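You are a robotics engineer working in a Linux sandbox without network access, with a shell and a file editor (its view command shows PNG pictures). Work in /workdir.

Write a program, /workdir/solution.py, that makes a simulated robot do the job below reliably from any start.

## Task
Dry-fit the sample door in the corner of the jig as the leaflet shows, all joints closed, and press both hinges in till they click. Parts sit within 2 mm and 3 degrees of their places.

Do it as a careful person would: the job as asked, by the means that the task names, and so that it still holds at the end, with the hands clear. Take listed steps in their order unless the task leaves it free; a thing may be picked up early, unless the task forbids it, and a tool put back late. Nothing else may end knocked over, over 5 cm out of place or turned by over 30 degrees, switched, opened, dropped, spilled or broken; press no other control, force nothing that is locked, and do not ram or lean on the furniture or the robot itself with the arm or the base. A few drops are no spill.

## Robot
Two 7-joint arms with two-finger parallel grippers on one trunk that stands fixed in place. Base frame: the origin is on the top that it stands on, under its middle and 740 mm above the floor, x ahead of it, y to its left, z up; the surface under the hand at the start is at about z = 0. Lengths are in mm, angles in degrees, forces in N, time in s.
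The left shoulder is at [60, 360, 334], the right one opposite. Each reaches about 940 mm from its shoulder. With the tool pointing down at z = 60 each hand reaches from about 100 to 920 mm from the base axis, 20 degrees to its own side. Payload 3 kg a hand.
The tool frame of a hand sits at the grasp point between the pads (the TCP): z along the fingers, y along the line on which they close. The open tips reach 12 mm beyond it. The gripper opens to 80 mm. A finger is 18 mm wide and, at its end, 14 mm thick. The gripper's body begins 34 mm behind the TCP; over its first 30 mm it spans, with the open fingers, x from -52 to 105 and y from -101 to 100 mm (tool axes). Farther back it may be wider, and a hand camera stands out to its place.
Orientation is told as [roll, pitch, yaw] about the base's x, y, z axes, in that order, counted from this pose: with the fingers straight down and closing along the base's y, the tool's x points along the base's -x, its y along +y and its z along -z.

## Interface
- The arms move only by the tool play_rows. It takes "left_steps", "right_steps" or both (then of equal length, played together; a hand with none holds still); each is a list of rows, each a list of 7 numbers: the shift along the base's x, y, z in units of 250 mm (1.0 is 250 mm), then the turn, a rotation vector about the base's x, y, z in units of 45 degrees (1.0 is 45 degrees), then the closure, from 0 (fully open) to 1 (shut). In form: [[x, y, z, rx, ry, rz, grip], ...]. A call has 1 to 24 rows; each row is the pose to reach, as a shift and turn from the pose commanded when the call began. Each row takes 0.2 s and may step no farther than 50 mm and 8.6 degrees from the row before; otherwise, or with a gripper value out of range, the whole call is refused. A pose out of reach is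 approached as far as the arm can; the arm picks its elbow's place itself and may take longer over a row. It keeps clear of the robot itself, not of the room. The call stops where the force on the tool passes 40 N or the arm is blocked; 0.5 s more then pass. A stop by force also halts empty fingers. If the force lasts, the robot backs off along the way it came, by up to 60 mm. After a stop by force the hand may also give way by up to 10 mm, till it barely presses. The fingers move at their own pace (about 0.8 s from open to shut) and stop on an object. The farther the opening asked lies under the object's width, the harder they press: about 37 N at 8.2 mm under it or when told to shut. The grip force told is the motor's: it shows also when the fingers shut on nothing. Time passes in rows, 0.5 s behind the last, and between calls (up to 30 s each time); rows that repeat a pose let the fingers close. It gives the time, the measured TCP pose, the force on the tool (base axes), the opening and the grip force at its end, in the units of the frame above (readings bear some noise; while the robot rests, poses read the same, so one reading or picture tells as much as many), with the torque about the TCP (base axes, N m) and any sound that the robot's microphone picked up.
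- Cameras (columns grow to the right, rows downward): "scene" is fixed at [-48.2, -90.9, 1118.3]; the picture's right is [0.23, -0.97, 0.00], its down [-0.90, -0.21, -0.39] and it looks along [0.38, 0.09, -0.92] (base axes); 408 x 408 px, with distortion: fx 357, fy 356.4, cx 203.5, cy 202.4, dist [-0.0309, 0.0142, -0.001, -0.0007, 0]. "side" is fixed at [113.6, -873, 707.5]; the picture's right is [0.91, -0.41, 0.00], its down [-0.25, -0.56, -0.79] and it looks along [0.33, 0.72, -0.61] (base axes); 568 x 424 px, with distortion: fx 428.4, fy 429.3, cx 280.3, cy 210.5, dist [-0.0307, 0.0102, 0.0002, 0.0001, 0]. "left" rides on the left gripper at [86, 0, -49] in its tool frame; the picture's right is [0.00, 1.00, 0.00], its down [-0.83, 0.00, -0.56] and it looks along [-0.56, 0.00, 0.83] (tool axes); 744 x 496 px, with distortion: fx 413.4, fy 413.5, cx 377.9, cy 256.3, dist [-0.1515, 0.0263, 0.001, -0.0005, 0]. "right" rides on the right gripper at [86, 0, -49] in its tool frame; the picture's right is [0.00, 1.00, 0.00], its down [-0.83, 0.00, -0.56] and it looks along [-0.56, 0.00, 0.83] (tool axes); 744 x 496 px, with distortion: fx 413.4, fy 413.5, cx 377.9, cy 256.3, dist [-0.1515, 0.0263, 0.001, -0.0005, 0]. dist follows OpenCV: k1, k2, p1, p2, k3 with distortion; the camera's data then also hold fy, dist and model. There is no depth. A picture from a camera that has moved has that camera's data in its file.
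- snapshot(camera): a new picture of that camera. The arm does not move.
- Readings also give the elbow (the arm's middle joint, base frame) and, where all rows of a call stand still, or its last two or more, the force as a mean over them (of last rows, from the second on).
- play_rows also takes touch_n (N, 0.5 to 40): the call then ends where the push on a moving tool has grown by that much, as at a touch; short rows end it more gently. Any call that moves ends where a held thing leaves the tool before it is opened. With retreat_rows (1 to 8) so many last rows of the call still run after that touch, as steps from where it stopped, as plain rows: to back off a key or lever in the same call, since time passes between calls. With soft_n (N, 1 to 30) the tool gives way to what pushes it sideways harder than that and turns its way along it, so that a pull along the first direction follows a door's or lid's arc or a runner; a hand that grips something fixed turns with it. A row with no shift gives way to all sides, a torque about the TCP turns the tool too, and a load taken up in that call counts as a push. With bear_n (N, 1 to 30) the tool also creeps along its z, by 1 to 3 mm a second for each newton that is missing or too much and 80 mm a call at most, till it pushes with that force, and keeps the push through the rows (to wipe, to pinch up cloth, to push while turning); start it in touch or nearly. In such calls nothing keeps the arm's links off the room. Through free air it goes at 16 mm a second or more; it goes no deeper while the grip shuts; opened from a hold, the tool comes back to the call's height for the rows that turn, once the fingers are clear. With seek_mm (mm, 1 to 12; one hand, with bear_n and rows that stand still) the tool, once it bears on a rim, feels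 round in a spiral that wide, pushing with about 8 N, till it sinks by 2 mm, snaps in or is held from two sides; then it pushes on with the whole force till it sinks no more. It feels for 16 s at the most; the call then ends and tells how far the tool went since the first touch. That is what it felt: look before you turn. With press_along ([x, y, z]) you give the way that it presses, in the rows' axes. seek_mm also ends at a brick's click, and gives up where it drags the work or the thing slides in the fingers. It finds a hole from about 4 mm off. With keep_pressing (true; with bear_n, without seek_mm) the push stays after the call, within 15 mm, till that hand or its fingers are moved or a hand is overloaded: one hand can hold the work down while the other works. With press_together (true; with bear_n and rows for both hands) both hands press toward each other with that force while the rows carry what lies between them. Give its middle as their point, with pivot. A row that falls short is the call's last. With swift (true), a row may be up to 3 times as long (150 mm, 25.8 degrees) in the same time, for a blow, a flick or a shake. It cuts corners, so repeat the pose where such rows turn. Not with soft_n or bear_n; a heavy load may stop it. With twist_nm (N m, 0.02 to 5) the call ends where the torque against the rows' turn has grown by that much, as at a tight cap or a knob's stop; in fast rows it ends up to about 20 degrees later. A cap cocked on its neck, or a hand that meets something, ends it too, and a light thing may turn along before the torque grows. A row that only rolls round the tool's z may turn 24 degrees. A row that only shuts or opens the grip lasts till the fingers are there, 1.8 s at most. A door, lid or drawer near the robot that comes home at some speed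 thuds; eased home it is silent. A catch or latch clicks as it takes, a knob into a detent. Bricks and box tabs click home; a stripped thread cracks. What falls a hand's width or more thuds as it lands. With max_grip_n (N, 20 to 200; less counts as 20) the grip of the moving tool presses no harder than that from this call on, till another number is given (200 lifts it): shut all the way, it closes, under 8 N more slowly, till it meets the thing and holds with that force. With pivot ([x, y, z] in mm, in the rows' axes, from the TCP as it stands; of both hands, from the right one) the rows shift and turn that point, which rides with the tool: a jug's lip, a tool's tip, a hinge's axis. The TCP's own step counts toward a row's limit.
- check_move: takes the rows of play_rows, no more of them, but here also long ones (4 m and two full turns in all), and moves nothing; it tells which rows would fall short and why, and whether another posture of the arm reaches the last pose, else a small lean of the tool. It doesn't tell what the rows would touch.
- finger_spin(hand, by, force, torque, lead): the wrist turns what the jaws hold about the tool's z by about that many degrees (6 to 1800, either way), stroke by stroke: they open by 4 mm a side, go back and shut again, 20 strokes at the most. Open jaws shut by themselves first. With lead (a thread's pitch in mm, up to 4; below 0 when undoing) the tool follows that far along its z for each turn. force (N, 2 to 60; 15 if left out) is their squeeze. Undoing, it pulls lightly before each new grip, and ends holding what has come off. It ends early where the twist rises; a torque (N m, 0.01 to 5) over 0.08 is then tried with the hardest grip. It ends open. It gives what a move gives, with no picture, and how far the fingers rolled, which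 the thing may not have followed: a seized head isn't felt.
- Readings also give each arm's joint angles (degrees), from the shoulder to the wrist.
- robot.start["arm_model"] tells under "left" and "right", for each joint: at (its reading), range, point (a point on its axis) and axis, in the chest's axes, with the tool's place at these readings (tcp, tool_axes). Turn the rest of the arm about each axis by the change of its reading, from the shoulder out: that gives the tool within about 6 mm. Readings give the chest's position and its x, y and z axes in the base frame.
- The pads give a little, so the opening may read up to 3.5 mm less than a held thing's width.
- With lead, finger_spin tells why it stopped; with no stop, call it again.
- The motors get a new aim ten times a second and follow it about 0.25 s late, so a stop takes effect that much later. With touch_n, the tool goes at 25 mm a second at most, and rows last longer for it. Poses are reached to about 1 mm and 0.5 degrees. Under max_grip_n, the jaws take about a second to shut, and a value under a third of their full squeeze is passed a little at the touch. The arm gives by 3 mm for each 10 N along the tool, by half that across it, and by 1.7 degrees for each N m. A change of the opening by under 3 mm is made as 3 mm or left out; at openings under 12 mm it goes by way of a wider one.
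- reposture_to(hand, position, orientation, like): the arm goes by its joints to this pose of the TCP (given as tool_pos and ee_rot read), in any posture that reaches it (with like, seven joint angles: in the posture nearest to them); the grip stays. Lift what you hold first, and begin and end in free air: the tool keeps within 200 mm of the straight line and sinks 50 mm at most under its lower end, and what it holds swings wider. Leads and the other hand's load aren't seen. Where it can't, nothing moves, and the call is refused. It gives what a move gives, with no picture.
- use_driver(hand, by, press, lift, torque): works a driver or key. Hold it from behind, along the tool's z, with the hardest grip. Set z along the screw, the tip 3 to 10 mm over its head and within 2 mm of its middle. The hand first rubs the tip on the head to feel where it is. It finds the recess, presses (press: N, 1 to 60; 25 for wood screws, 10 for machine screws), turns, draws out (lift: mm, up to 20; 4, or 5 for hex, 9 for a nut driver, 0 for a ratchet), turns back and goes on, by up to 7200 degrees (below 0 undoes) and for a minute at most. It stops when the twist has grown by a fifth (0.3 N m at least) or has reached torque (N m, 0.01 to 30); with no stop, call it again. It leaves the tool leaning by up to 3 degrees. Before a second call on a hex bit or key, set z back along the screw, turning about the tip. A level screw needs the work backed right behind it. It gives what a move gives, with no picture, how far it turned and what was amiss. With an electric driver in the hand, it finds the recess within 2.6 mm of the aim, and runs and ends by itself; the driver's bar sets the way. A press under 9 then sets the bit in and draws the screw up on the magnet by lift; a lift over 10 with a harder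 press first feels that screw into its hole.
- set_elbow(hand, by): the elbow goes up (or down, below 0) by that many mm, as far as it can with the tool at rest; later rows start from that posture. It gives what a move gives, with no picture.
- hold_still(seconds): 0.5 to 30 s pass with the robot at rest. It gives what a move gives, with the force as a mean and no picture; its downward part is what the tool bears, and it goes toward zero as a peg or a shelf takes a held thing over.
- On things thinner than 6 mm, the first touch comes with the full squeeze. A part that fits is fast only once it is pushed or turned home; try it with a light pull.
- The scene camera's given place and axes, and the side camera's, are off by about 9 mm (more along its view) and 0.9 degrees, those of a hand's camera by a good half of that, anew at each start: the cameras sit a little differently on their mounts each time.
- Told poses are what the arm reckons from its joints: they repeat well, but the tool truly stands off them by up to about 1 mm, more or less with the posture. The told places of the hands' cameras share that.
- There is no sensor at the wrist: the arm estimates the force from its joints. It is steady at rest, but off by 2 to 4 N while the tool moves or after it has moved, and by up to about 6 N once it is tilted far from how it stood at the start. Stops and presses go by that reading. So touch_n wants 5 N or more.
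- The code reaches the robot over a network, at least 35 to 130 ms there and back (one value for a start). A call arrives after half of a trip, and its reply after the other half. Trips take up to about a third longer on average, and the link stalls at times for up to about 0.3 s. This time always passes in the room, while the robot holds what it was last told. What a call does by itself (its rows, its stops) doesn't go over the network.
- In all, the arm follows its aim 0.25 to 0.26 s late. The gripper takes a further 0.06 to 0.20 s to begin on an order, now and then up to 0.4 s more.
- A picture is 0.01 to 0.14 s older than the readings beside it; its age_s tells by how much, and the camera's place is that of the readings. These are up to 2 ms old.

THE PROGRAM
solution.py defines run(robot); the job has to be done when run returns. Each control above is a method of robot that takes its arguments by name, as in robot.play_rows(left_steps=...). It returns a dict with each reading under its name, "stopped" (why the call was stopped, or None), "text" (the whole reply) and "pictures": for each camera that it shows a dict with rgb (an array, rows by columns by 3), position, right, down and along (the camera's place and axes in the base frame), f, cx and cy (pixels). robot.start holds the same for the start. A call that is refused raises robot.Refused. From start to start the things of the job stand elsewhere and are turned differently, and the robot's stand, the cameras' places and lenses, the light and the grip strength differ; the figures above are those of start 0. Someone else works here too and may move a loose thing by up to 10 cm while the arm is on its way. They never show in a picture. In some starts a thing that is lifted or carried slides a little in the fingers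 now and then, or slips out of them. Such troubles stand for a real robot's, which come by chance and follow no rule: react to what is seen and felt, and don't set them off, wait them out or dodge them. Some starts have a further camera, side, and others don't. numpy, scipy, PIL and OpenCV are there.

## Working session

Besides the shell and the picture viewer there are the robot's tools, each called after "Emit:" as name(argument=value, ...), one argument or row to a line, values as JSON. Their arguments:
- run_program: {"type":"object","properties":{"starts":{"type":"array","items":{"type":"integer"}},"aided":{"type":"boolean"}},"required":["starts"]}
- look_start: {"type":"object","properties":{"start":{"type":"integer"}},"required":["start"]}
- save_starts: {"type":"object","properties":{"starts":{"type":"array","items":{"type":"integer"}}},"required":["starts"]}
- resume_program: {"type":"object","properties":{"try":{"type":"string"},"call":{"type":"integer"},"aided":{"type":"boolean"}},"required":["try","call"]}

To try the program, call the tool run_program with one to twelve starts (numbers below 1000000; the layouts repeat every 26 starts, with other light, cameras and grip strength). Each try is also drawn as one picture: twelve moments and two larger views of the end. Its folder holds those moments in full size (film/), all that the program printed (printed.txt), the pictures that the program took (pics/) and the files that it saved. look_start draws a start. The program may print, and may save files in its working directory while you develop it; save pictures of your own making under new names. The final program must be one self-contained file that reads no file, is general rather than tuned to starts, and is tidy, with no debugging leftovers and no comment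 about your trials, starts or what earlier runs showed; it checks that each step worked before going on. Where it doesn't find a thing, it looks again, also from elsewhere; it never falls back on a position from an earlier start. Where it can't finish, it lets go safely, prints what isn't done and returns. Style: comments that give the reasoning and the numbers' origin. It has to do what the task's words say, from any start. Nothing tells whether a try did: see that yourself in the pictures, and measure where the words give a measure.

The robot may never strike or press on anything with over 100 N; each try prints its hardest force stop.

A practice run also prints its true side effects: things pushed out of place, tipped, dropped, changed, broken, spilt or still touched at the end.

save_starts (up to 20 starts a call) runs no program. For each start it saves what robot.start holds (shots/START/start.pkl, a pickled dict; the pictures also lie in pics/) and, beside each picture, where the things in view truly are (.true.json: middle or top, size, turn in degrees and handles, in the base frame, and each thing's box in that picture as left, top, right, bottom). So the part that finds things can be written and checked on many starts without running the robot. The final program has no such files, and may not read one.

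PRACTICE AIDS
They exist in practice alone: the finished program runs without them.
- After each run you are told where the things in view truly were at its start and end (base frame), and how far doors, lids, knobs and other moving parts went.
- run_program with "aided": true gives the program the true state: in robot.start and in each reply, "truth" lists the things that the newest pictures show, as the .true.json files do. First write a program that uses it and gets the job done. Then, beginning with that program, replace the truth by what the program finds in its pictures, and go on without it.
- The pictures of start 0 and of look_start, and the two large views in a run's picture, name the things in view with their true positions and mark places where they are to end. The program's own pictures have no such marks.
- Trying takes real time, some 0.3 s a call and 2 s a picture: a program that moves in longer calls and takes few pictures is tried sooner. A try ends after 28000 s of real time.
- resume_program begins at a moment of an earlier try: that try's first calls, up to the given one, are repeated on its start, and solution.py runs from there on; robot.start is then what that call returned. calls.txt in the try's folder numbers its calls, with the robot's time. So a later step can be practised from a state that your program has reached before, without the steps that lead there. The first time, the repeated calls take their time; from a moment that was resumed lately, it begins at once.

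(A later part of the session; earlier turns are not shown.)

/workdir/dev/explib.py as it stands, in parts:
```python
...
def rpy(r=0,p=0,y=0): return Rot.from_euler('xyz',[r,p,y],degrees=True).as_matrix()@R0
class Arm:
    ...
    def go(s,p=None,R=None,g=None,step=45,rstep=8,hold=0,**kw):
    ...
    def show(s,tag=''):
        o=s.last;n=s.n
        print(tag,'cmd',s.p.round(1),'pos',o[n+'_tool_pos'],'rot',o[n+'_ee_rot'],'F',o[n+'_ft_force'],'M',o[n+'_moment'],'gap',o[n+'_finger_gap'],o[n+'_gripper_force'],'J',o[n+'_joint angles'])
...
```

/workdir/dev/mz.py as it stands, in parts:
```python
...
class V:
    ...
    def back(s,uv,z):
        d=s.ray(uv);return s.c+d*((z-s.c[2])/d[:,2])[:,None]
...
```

View /tmp/l.png

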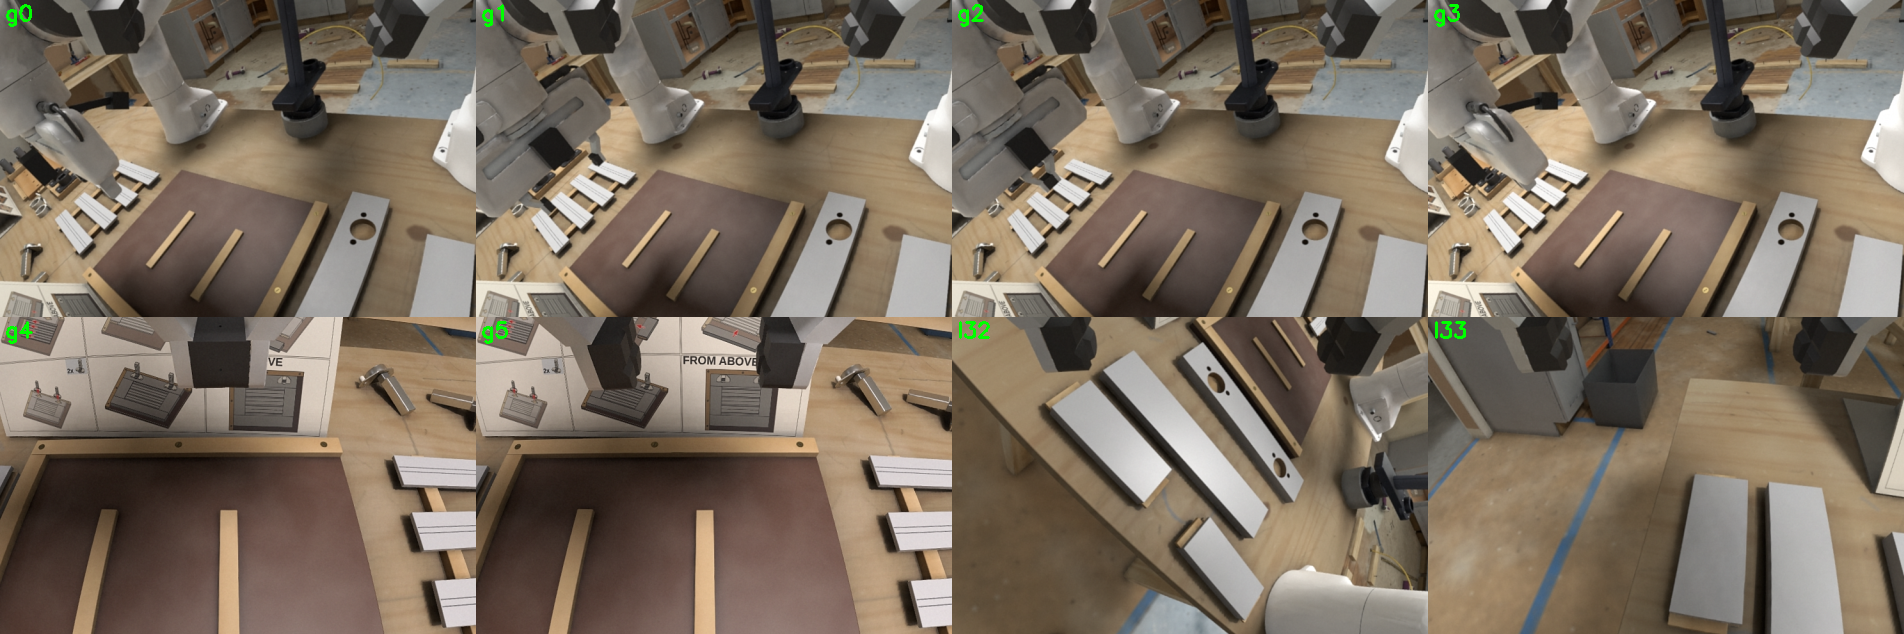

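```bash
cd /workdir; cat > dev/kin0.py <<'E'
class Kin:
    def __init__(s,m):
        s.at=np.array(m['at']);s.lo,s.hi=np.array(m['range']).T;s.pt=np.array(m['point'])+[0,0,334.];s.ax=np.array(m['axis']);s.ax/=np.linalg.norm(s.ax,axis=1)[:,None]
        s.tcp=np.array(m['tcp'])+[0,0,334.];s.R=np.array(m['tool_axes']).T
    def fk(s,q):
        q=np.atleast_2d(q);n=len(q);R=np.tile(np.eye(3),(n,1,1));t=np.zeros((n,3));P=[];A=[]
        for j in range(7):
            P.append(R@s.pt[j]+t);A.append(R@s.ax[j])
            Rj=Rot.from_rotvec(np.radians(q[:,j]-s.at[j])[:,None]*s.ax[j]).as_matrix()
            R=R@Rj;t=P[-1]-R@s.pt[j]
        return R@s.tcp+t,R@s.R,np.stack(P,1),np.stack(A,1)
    def ik(s,p,R,q,it=40,m=3):
        q=np.atleast_2d(q).astype(float)
        for _ in range(it):
            t,Rt,P,A=s.fk(q);e=np.c_[(p-t)/300,Rot.from_matrix(R@Rt.transpose(0,2,1)).as_rotvec()]
            J=np.concatenate([np.cross(A,t[:,None]-P)/300,A],2)
            dq=(J@np.linalg.solve(J.transpose(0,2,1)@J+1e-3*np.eye(6),e[...,None]))[...,0]
            dq*=np.minimum(1,.4/(abs(dq).max(1)+1e-9))[:,None]
            q=np.clip(q+np.degrees(dq),s.lo+m,s.hi-m)
        return q,np.linalg.norm(e,axis=1)<2e-3
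E
cat > /tmp/main.py <<'E'
def run(robot):
    import time
    L=Arm(robot,'left');R=Arm(robot,'right');K=Kin(robot.start['arm_model']['left'])
    def rep(p,y,like=None):
        kw={} if like is None else dict(like=[float(v) for v in like])
        try:
            t0=L.last['time']
            o=robot.reposture_to(hand='left',position=p,orientation=[0,0,y],**kw);L.last=o;L.p=np.array(p,float);L.R=rpy(0,0,y);L.show('rep %.1fs'%(o['time']-t0));print('   ',o['stopped'],'fk',K.fk(o['left_joint angles'])[0].round(1),[k for k in o if k not in robot.start]);return True
        except robot.Refused as e: print('refused',p,y,e)
    def chk(d):
        print('   chk',d,robot.check_move(left_steps=[[d[0]/250,d[1]/250,d[2]/250,0,0,0,0]])['text'])
    L.go([420,400,300])
    for p,y in [([172,493,110],135),([172,493,110],-45),([310,357,110],0),([310,357,110],180),([146,525,110],21),([146,525,110],-159)]:
        if rep(p,y):
            chk([0,0,-95]);chk([0,0,100]);chk([250,0,0]);robot.snapshot(camera='scene')
        rep([420,400,300],0,like=[0,-30,0,150,0,60,0])
    rng=np.random.default_rng(0)
    q,ok=K.ik(np.array([172,493,110.]),rpy(0,0,135),rng.uniform(K.lo,K.hi,(200,7))*[1,.6,.5,1,1,1,1]);q=q[ok];q=q[np.argsort(q[:,6])]
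    print(q[::max(1,len(q)//14)].round(0))
    for qq in q[::max(1,len(q)//6)]:
        print('like',qq.round(0))
        if rep([172,493,110],135,qq): chk([0,0,-95]);rep([420,400,300],0,like=[0,-30,0,150,0,60,0])
E
cat dev/explib.py dev/kin0.py /tmp/main.py > solution.py
```

```text
(no output)
```

Emit:
run_program(
  starts=[14],
  aided=true,
)

```text
start 14: the program ran to its end; ended at 33 s after 33 calls; force stops 0; side effects: none; picture: runs/006_start14/film.png
truly, at the start (base frame, mm): bored stile middle [375.0, 348.0, 10.0], turned 1.0 degrees; door rail middle [172.0, 493.0, 10.0], turned 135.0 degrees; door rail middle [603.0, 525.0, 10.0], turned -2.0 degrees; plain stile middle [425.0, 426.0, 10.0], turned 0.0 degrees; beaded slat middle [213.0, -218.0, 15.0], turned -104.0 degrees; beaded slat middle [280.0, -237.0, 15.0], turned -105.0 degrees; beaded slat middle [348.0, -253.0, 15.0], turned -104.0 degrees; beaded slat middle [415.0, -273.0, 15.0], turned -105.0 degrees; cup hinge middle [606.0, -175.0, 9.0], turned 87.0 degrees; cup hinge middle [545.0, -278.0, 9.0], turned 83.0 degrees; leaflet middle [650.0, 102.0, 133.0], turned -89.0 degrees; palm sander switch middle [899.0, -317.0, 223.0], turned to -0.0 degrees (shut 0.0, open 50.0); slat rest middle [314.0, -244.0, 6.0], turned -105.0 degrees; battery pack middle [930.0, -280.0, 297.0], turned -130.0 degrees; moisture meter power button middle [895.0, 30.0, 191.0], slid to -0.0 (shut 0.0, open 3.0); sander pad middle [930.0, -280.0, 166.0], turned to -0.0 degrees (shut 0.0, open 360.0)
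truly, at the end (base frame, mm): bored stile middle [375.0, 348.0, 10.0], turned 1.0 degrees; door rail middle [172.0, 493.0, 10.0], turned 135.0 degrees; door rail middle [603.0, 525.0, 10.0], turned -2.0 degrees; plain stile middle [425.0, 426.0, 10.0], turned 0.0 degrees; beaded slat middle [213.0, -218.0, 15.0], turned -104.0 degrees; beaded slat middle [280.0, -237.0, 15.0], turned -105.0 degrees; beaded slat middle [348.0, -253.0, 15.0], turned -104.0 degrees; beaded slat middle [415.0, -273.0, 15.0], turned -105.0 degrees; cup hinge middle [606.0, -175.0, 9.0], turned 87.0 degrees; cup hinge middle [545.0, -278.0, 9.0], turned 83.0 degrees; leaflet middle [650.0, 102.0, 133.0], turned -89.0 degrees; palm sander switch middle [899.0, -317.0, 223.0], turned to -0.0 degrees (shut 0.0, open 50.0); slat rest middle [314.0, -244.0, 6.0], turned -105.0 degrees; battery pack middle [930.0, -280.0, 297.0], turned -130.0 degrees; moisture meter power button middle [895.0, 30.0, 191.0], slid to -0.0 (shut 0.0, open 3.0); sander pad middle [930.0, -280.0, 166.0], turned to -0.0 degrees (shut 0.0, open 360.0)
truly, parts that move: palm sander switch turns from 0 (shut) to 50 (open) degrees: -0 at the start, -0 to -0 on the way, -0 at the end; moisture meter power button slides from 0 (shut) to 3 (open) mm: -0 at the start, -0 to -0 on the way, -0 at the end; sander pad turns from 0 (shut) to 360 (open) degrees: -0 at the start, -0 to -0 on the way, -0 at the end
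 gap 80.1 0.0 J [-134.4, -6.6, 64.6, 164.1, -161.8, -19.6, 113.7]
    None fk [[146.  524.7 109.7]] []
   chk [0, 0, -95] left hand would fall short: row 1 (row 1: the arm would meet the robot's body; short by 95.0 mm and 0.0 degrees; another posture of the arm reaches the last pose)
   chk [0, 0, 100] left hand would fall short: row 1 (row 1: joint 5, 6 at its end (1 is at the shoulder); short by 40.0 mm and 0.0 degrees; no clear posture reaches the last pose from here; it does with the tool turned by [14.0, -6.0, 0.0] degrees about the base axes)
   chk [250, 0, 0] left hand would fall short: row 1 (row 1: joint 6, 7 at its end (1 is at the shoulder); short by 71.0 mm and 0.0 degrees; another posture of the arm reaches the last pose)
rep 5.3s cmd [420. 400. 300.] pos [420.1, 399.9, 299.6] rot [0.0, -0.1, 0.2] F [1.3, 1.7, -0.1] M [-0.11, 0.04, 0.02] gap 80.1 0.0 J [-3.1, -31.2, -3.2, 154.2, -1.9, 56.8, -4.5]
    None fk [[420.3 400.  300.1]] []
refused [146, 525, 110] -159 it found no way there; nothing moved
rep 0.9s cmd [420. 400. 300.] pos [420.1, 399.8, 299.5] rot [0.0, -0.1, 0.3] F [1.4, 1.7, 0.0] M [-0.08, 0.05, 0.03] gap 80.1 0.0 J [-3.1, -31.2, -3.1, 154.2, -2.0, 56.8, -4.5]
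    None fk [[420.4 399.7 300.2]] []
[[-128.  -15.   63.  169. -142.  -22. -147.]
 [-125.  -13.   62.  168. -147.  -21. -140.]
 [  63.    9. -123.  167. -157.  -20. -127.]
 [-115.   -9.   56.  167. -158.  -19. -125.]
 [-114.   -8.   55.  166. -159.  -19. -124.]
 [  12.   -8.  -53.  166.  161.  -19.  -69.]
 [-161.   10.  122.  167.  155.  -20.  -60.]
 [  29.  -16.  -63.  170.  140.  -22.  -41.]]
like [-128.  -15.   63.  169. -142.  -22. -147.]
refused [172, 493, 110] 135 it found no way there; nothing moved
like [-125.  -13.   62.  168. -147.  -21. -140.]
refused [172, 493, 110] 135 it found no way there; nothing moved
like [  63.    9. -123.  167. -157.  -20. -127.]
refused [172, 493, 110] 135 it found no way there; nothing moved
like [-115.   -9.   56.  167. -158.  -19. -125.]
refused [172, 493, 110] 135 it found no way there; nothing moved
like [-114.   -8.   55.  166. -159.  -19. -124.]
refused [172, 493, 110] 135 it found no way there; nothing moved
like [ 12.  -8. -53. 166. 161. -19. -69.]
refused [172, 493, 110] 135 it found no way there; nothing moved
like [-161.   10.  122.  167.  155.  -20.  -60.]
refused [172, 493, 110] 135 it found no way there; nothing moved
like [ 29. -16. -63. 170. 140. -22. -41.]
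refused [172, 493, 110] 135 it found no way there; nothing moved
```

```bash
cd /workdir/runs/006_start14; grep -v "420. 400\|fk" printed.txt | sed 's/ rot .* J / J /' | head -16; python3 -c "
import cv2,numpy as np,glob
fs=sorted(glob.glob('pics/*scene.png'))[1:];print(fs)
cv2.imwrite('/tmp/l.png',np.hstack([cv2.resize(cv2.imread(f)[60:360,:260],None,fx=1.6,fy=1.6) for f in fs]))"
```

```text
refused [172, 493, 110] 135 it found no way there; nothing moved
refused [172, 493, 110] -45 it found no way there; nothing moved
rep 3.9s cmd [310. 357. 110.] pos [309.6, 356.9, 109.9] J [-70.1, 21.0, 83.7, 157.0, 132.7, -29.0, -123.2]
   chk [0, 0, -95] every row is in reach
   chk [0, 0, 100] left hand would fall short: row 1 (row 1: joint 5, 6 at its end (1 is at the shoulder); short by 45.0 mm and 0.0 degrees; no clear posture reaches the last pose from here; it does with the tool turned by [-15.0, 0.0, 0.0] degrees about the base axes)
   chk [250, 0, 0] left hand would fall short: row 1 (row 1: joint 5, 6 at its end (1 is at the shoulder); short by 114.0 mm and 1.0 degrees; another posture of the arm reaches the last pose)
rep 4.1s cmd [310. 357. 110.] pos [310.2, 356.6, 110.3] J [-68.0, 18.6, 80.6, 155.8, 137.7, -27.7, 51.0]
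   chk [0, 0, -95] every row is in reach
   chk [0, 0, 100] left hand would fall short: row 1 (row 1: joint 5, 6 at its end (1 is at the shoulder); short by 45.0 mm and 0.0 degrees; no clear posture reaches the last pose from here; it does with the tool turned by [15.0, 0.0, 0.0] degrees about the base axes)
   chk [250, 0, 0] left hand would fall short: row 1 (row 1: joint 5, 6 at its end (1 is at the shoulder); short by 114.0 mm and 1.0 degrees; another posture of the arm reaches the last pose)
rep 5.4s cmd [146. 525. 110.] pos [146.1, 525.0, 109.8] J [-134.4, -6.6, 64.6, 164.1, -161.8, -19.6, 113.7]
   chk [0, 0, -95] left hand would fall short: row 1 (row 1: the arm would meet the robot's body; short by 95.0 mm and 0.0 degrees; another posture of the arm reaches the last pose)
   chk [0, 0, 100] left hand would fall short: row 1 (row 1: joint 5, 6 at its end (1 is at the shoulder); short by 40.0 mm and 0.0 degrees; no clear posture reaches the last pose from here; it does with the tool turned by [14.0, -6.0, 0.0] degrees about the base axes)
   chk [250, 0, 0] left hand would fall short: row 1 (row 1: joint 6, 7 at its end (1 is at the shoulder); short by 71.0 mm and 0.0 degrees; another posture of the arm reaches the last pose)
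refused [146, 525, 110] -159 it found no way there; nothing moved
[[-128.  -15.   63.  169. -142.  -22. -147.]
['pics/011_scene.png', 'pics/018_scene.png', 'pics/025_scene.png']
```

View /tmp/l.png

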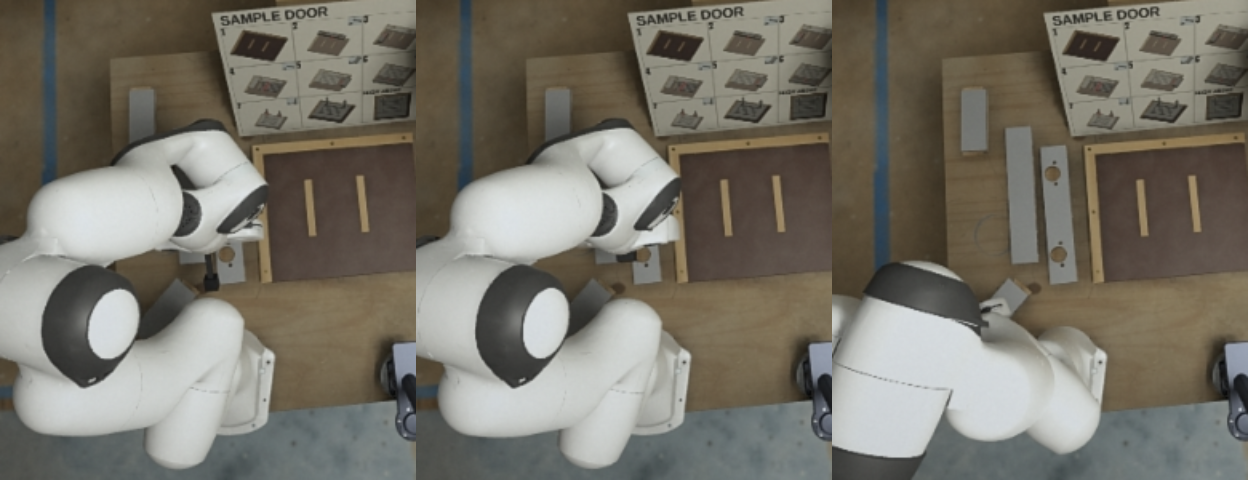

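```bash
cd /workdir; cat > dev/kin1.py <<'E'
import numpy as np
def ry(a):
    c,s=np.cos(np.radians(a)),np.sin(np.radians(a));o=np.zeros(np.shape(a)+(3,3));o[...,1,1]=1;o[...,0,0]=o[...,2,2]=c;o[...,0,2]=s;o[...,2,0]=-s;return o
def rz(a):
    c,s=np.cos(np.radians(a)),np.sin(np.radians(a));o=np.zeros(np.shape(a)+(3,3));o[...,2,2]=1;o[...,0,0]=o[...,1,1]=c;o[...,1,0]=s;o[...,0,1]=-s;return o
def rx(a):
    c,s=np.cos(np.radians(a)),np.sin(np.radians(a));o=np.zeros(np.shape(a)+(3,3));o[...,0,0]=1;o[...,2,2]=o[...,1,1]=c;o[...,2,1]=s;o[...,1,2]=-s;return o
def mv(R,v): return np.einsum('...ij,...j->...i',R,v)
R0=np.diag([-1.,1,-1])
UP=np.array([82.5,0,316]);FORE=np.array([-82.5,0,384]);HAND=np.array([-88.,0,207])
LO=np.array([-164,-99,-164,6,-164,-33,-209.]);HI=np.array([164,99,164,174,164,179,119.])
# link, xyz, r
BALLS=[(0,(0,0,-270),80),(0,(-70,0,-270),80),(0,(0,0,-180),60),(0,(0,0,-110),60),
 (1,(0,62,0),62),(1,(0,-62,0),62),(1,(0,0,0),60),(2,(0,0,90),60),(2,(0,0,160),58),(2,(0,0,230),58),
 (3,(82.5,55,316),58),(3,(82.5,-55,316),58),(4,(-82.5,0,100),58),(4,(-82.5,0,170),56),
 (5,(0,70,-130),35),(5,(0,-70,-130),35),(5,(0,70,-70),40),(5,(0,-70,-70),40),(5,(0,60,0),52),(5,(0,-60,0),52),
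 (7,(0,0,-235),48),(7,(0,0,-185),48),(7,(0,0,-130),50),(7,(0,-68,-68),34),(7,(0,68,-68),34),(7,(0,-25,-68),34),(7,(0,25,-68),34),(7,(86,0,-52),24),(7,(55,0,-85),18),(7,(0,45,-10),14),(7,(0,-45,-10),14)]
RAD=np.array([b[2] for b in BALLS],float);LK=np.array([b[0] for b in BALLS]);OFF=np.array([b[1] for b in BALLS],float)
class K:
    def __init__(s,name):
        sg=-1 if name=='left' else 1;s.sg=np.array([sg,1,sg,1,sg,1,sg]);s.S=np.array([60,-360*sg,334.])
    def frames(s,q):
        q=q*s.sg;R=np.broadcast_to(np.eye(3),q.shape[:-1]+(3,3));Rs=[R]
        for j in range(7):
            R=R@(ry if j%2 else rz)(q[...,j]);Rs.append(R)
        S=s.S+0*q[...,:3];E=S+Rs[3]@UP;W=E+Rs[4]@FORE;T=W+Rs[6]@HAND
        return np.stack(Rs,-3),np.stack([S,S,S,S,E,W,W,T],-2)
    def balls(s,q):
        R,O=s.frames(q);return O[...,LK,:]+mv(R[...,LK,:,:],OFF)
    def ik(s,p,R,q7=np.arange(-206,117,4.)):
        R6=R@rz(-q7*s.sg[6]);d=p-R6@HAND-s.S
        l1,l2=np.linalg.norm(UP),np.linalg.norm(FORE)
        with np.errstate(invalid='ignore'):
            q4=np.degrees(np.arccos(((d*d).sum(-1)-l1*l1-l2*l2)/(2*l1*l2))+np.arctan(82.5/316)+np.arctan(82.5/384))
            u=ry(-q4)@UP+FORE;v=mv(R6.transpose(0,2,1),d);out=[]
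            for b in(1,-1):
                q6=np.degrees(np.arctan2(-v[:,0],v[:,2])+b*np.arccos(u[:,2]/np.hypot(v[:,0],v[:,2])));q6=(q6+90)%360-90
                w=mv(ry(q6),v);q5=np.degrees(np.arctan2(-w[:,1]/u[:,0],w[:,0]/u[:,0]))
                M=R6@ry(-q6)@rz(-q5)@ry(-q4)
                for c in(1,-1):
                    q1=np.arctan2(c*M[:,1,2],c*M[:,0,2]);q2=c*np.arccos(M[:,2,2]);q3=np.arctan2(c*M[:,2,1],-c*M[:,2,0])
                    out.append(np.c_[np.degrees(np.c_[q1,q2,q3]),q4,q5,q6,q7*s.sg[6]]*s.sg)
        return np.vstack(out)
    def selfclear(s,q):
        B=s.balls(q);a=LK<=2;b=LK>=5
        return (np.linalg.norm(B[...,a,None,:]-B[...,None,b,:],axis=-1)-RAD[a][:,None]-RAD[b]).min((-1,-2))
E
cat > /tmp/a.py <<'E'
import sys;sys.path.insert(0,'dev')
from kin1 import *
from mz import V
import json,glob
k=K('left');R,O=k.frames(np.array([19.74, 2.4, 6.39, 124.03, -0.32, 53.66, 26.35]));print(O[-1],R[-1].round(2))
for q in ([-134.4, -6.6, 64.6, 164.1, -161.8, -19.6, 113.7],[-70.1, 21.0, 83.7, 157.0, 132.7, -29.0, -123.2],[-128,-15,63,169,-142,-22,-147],[12,-8,-53,166,161,-19,-69],[23.2, -15.2, 15.6, 173.1, 11.5, 21.8, 27.8],[-23.9, -64.0, 85.5, 173.6, 83.2, 62.0, -17.1],[-49.0, -66.1, 59.6, 173.9, 63.8, 63.2, -74.5]):
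    q=np.array(q,float);print(k.frames(q)[1][-1].round(1),k.selfclear(q).round(0))
v=V('runs/005_start0/g0.pkl');print('post',v.back([[744-305/.64,496-136/.64]],0),v.back([[744-284/.64,496-124/.64],[744-327/.64,496-124/.64]],10))
def things(s):
    th={}
    for f in glob.glob(f'shots/{s}/pics/*.true.json'):
        for t in json.load(open(f))['things']: th[(t['name'],tuple(t.get('centre',())))]=t
    return list(th.values())
for s in range(26):
  for t in things(s):
    if t['name'] not in('door rail','bored stile','plain stile','beaded slat'):continue
    c=np.array(t['centre']);k=K('left' if c[1]>0 else 'right');r=np.hypot(*(c-k.S)[:2])
    if r>215:continue
    best={}
    for fl in(0,180):
     for off in(-45,0,45):
      for pit in(-40,-30,-20,-10,0,10,20,30,40):
       for rol in (-8,0,8):
        R=rz(t['yaw']+fl)@rx(rol)@ry(pit)@R0;p=c+rz(t['yaw'])@[off,0,5]
        Q=np.stack([k.ik(p+[0,0,h],R) for h in(0,45)]);m=np.minimum(Q-LO,HI-Q).min((0,2));ok=m>3
        if not ok.any():continue
        cl=k.selfclear(Q[:,ok]).min(0);sc=np.minimum(cl/3,m[ok]);i=sc.argmax();key=(abs(pit),abs(rol))
        if sc[i]>best.get(key,(-99,))[0]:best[key]=(sc[i].round(),fl,off,pit,Q[0,ok][i].round().astype(int).tolist())
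    print(s,t['name'],c[:2],t['yaw'],round(r),{k:int(v[0]) for k,v in sorted(best.items()) if k[1]==0}, max(best.values()) if best else None)
E
python3 /tmp/a.py
```

```text
[546.16903794 121.99117722 277.61330686] [[-1. -0. -0.]
 [-0.  1.  0.]
 [ 0.  0. -1.]]
[146.1 524.8 109.6] 19.0
[310.  357.1 110. ] 79.0
[173.3 495.6 110.8] 6.0
[178.1 493.8 110.8] 15.0
[308.9 183.5 127. ] 98.0
[290.5 221.  121.2] -32.0
[346.3 378.7 210.2] 1.0
post [[ 3.17763136e+01  2.71541605e+01 -5.68434189e-14]] [[  6.16281557 -35.79247249  10.        ]
 [ -4.55851022  67.93362242  10.        ]]
0 door rail [240. 395.] -6.0 183 {(0, 0): 16, (10, 0): 13, (20, 0): 8, (30, 0): 15, (40, 0): 21} (np.float64(22.0), 0, 45, 40, [-94, 68, 66, 150, -66, 85, 34])
0 beaded slat [ 265. -380.] -92.0 206 {(0, 0): 12, (10, 0): 14, (20, 0): 12, (30, 0): 9, (40, 0): 8} (np.float64(14.0), 0, 45, 10, [-55, 25, 38, 156, 142, -9, -70])
1 beaded slat [ 216. -302.] -114.0 166 {(0, 0): 12, (10, 0): 12, (20, 0): 8, (30, 0): 4, (40, 0): 15} (np.float64(17.0), 0, -45, -40, [-56, 73, 68, 155, -76, 97, -154])
2 beaded slat [ 272. -328.] -88.0 214 {(0, 0): 16, (10, 0): 14, (20, 0): 13, (30, 0): 12, (40, 0): 11} (np.float64(16.0), 0, -45, 0, [17, 20, -8, 156, -148, -5, -114])
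3 beaded slat [ 198. -204.] -106.0 208 {(0, 0): 16, (10, 0): 14, (20, 0): 10, (30, 0): 18, (40, 0): 25} (np.float64(25.0), 180, -45, 40, [-29, 70, 68, 146, -67, 90, 30])
4 door rail [146. 525.] 21.0 186 {(0, 0): 15, (10, 0): 14, (20, 0): 6, (30, 0): 12, (40, 0): 19} (np.float64(21.0), 0, 45, 40, [-137, 72, 68, 151, -74, 95, 26])
4 beaded slat [ 198. -263.] -73.0 169 {(0, 0): 7, (10, 0): 10, (20, 0): 8, (30, 0): 4, (40, 0): 5} (np.float64(11.0), 180, -45, 20, [99, 30, -15, 156, 146, -13, -166])
5 beaded slat [ 268. -346.] -98.0 208 {(0, 0): 15, (10, 0): 14, (20, 0): 13, (30, 0): 11, (40, 0): 10} (np.float64(15.0), 180, -45, 0, [11, 20, -8, 156, -148, -5, 70])
6 beaded slat [ 229. -258.] -90.0 197 {(0, 0): 16, (10, 0): 13, (20, 0): 8, (30, 0): 7, (40, 0): 17} (np.float64(19.0), 0, -45, -40, [-37, 70, 69, 153, -78, 98, -162])
7 beaded slat [ 151. -222.] -85.0 165 {(0, 0): 12, (10, 0): 11, (20, 0): 7, (30, 0): 6, (40, 0): 16} (np.float64(18.0), 0, -45, -40, [-25, 80, 69, 154, -77, 102, -150])
7 beaded slat [ 221. -218.] -86.0 215 {(0, 0): 17, (10, 0): 15, (20, 0): 12, (30, 0): 15, (40, 0): 21} (np.float64(23.0), 0, -45, -40, [-25, 66, 68, 149, -73, 93, -162])
8 beaded slat [ 216. -297.] -63.0 168 {(0, 0): 2, (10, 0): 4, (20, 0): 6, (30, 0): 5, (40, 0): 1} (np.float64(7.0), 0, 45, 10, [-24, 27, 32, 156, 149, -14, -78])
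9 beaded slat [ 151. -209.] -96.0 176 {(0, 0): 15, (10, 0): 13, (20, 0): 9, (30, 0): 13, (40, 0): 20} (np.float64(21.0), 0, -45, -40, [-26, 77, 69, 151, -72, 96, -146])
9 beaded slat [ 220. -219.] -97.0 213 {(0, 0): 17, (10, 0): 14, (20, 0): 11, (30, 0): 17, (40, 0): 23} (np.float64(24.0), 180, -45, 40, [-28, 65, 67, 148, -69, 90, 22])
10 door rail [224. 468.] -5.0 196 {(0, 0): 17, (10, 0): 13, (20, 0): 9, (30, 0): 14, (40, 0): 21} (np.float64(22.0), 180, 45, -40, [-107, 71, 67, 149, -72, 93, -154])
10 beaded slat [ 187. -243.] -114.0 173 {(0, 0): 14, (10, 0): 13, (20, 0): 8, (30, 0): 12, (40, 0): 19} (np.float64(20.0), 0, -45, -40, [-42, 74, 68, 152, -71, 93, -146])
10 beaded slat [ 250. -274.] -116.0 209 {(0, 0): 17, (10, 0): 14, (20, 0): 9, (30, 0): 16, (40, 0): 22} (np.float64(24.0), 0, -45, -40, [-45, 62, 66, 148, -67, 86, -158])
11 beaded slat [ 212. -232.] -98.0 199 {(0, 0): 17, (10, 0): 12, (20, 0): 9, (30, 0): 15, (40, 0): 20} (np.float64(22.0), 0, -45, -40, [-36, 77, 70, 149, -75, 101, -154])
12 beaded slat [ 245. -317.] -91.0 190 {(0, 0): 12, (10, 0): 14, (20, 0): 8, (30, 0): 6, (40, 0): 7} (np.float64(14.0), 180, -45, 10, [-119, -25, 145, 155, -147, -10, 86])
14 door rail [172. 493.] 135.0 174 {(0, 0): 3, (10, 0): 5, (20, 0): 7, (30, 0): 6, (40, 0): 2} (np.float64(8.0), 180, 45, -10, [-67, 26, -16, 157, -137, -15, 10])
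14 beaded slat [ 213. -218.] -104.0 209 {(0, 0): 17, (10, 0): 14, (20, 0): 9, (30, 0): 18, (40, 0): 24} (np.float64(25.0), 0, -45, -40, [-31, 67, 67, 147, -67, 89, -154])
15 door rail [163. 508.] 5.0 180 {(0, 0): 14, (10, 0): 12, (20, 0): 8, (30, 0): 7, (40, 0): 16} (np.float64(18.0), 0, 45, 40, [-125, 67, 67, 154, -75, 92, 22])
15 beaded slat [ 203. -269.] -105.0 169 {(0, 0): 13, (10, 0): 11, (20, 0): 7, (30, 0): 6, (40, 0): 16} (np.float64(17.0), 180, -45, 40, [-43, 69, 68, 154, -73, 93, 26])
16 beaded slat [ 193. -193.] -99.0 213 {(0, 0): 16, (10, 0): 15, (20, 0): 11, (30, 0): 18, (40, 0): 25} (np.float64(26.0), 0, -45, -40, [-22, 64, 66, 146, -64, 86, -154])
17 beaded slat [ 191. -232.] -85.0 183 {(0, 0): 14, (10, 0): 12, (20, 0): 7, (30, 0): 7, (40, 0): 17} (np.float64(18.0), 180, -45, 40, [-27, 69, 68, 154, -75, 95, 22])
18 beaded slat [ 220. -335.] -93.0 162 {(0, 0): 3, (10, 0): 5, (20, 0): 8, (30, 0): 4, (40, 0): -1} (np.float64(8.0), 180, -45, 10, [54, 27, -36, 157, -141, -15, 74])
19 door rail [257. 428.] -1.0 208 {(0, 0): 17, (10, 0): 14, (20, 0): 11, (30, 0): 19, (40, 0): 25} (np.float64(25.0), 180, 45, -40, [-96, 64, 65, 146, -63, 83, -150])
19 beaded slat [ 246. -377.] -72.0 187 {(0, 0): 13, (10, 0): 13, (20, 0): 10, (30, 0): 7, (40, 0): 12} (np.float64(15.0), 180, 45, 10, [29, 26, -41, 157, -148, -7, 30])
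20 beaded slat [ 155. -216.] -86.0 173 {(0, 0): 13, (10, 0): 13, (20, 0): 6, (30, 0): 9, (40, 0): 17} (np.float64(19.0), 180, -45, 40, [-25, 80, 69, 153, -77, 102, 30])
21 beaded slat [ 194. -265.] -80.0 164 {(0, 0): 10, (10, 0): 13, (20, 0): 7, (30, 0): 5, (40, 0): 8} (np.float64(13.0), 0, -45, -10, [68, 23, 2, 158, 143, -10, 6])
22 beaded slat [ 191. -250.] -91.0 171 {(0, 0): 12, (10, 0): 12, (20, 0): 8, (30, 0): 4, (40, 0): 15} (np.float64(16.0), 180, -45, 40, [-30, 62, 67, 155, -72, 88, 22])
25 beaded slat [ 189. -264.] -74.0 161 {(0, 0): 6, (10, 0): 9, (20, 0): 8, (30, 0): 3, (40, 0): 3} (np.float64(11.0), 0, -45, -20, [100, 30, -16, 155, 151, -13, 10])
```

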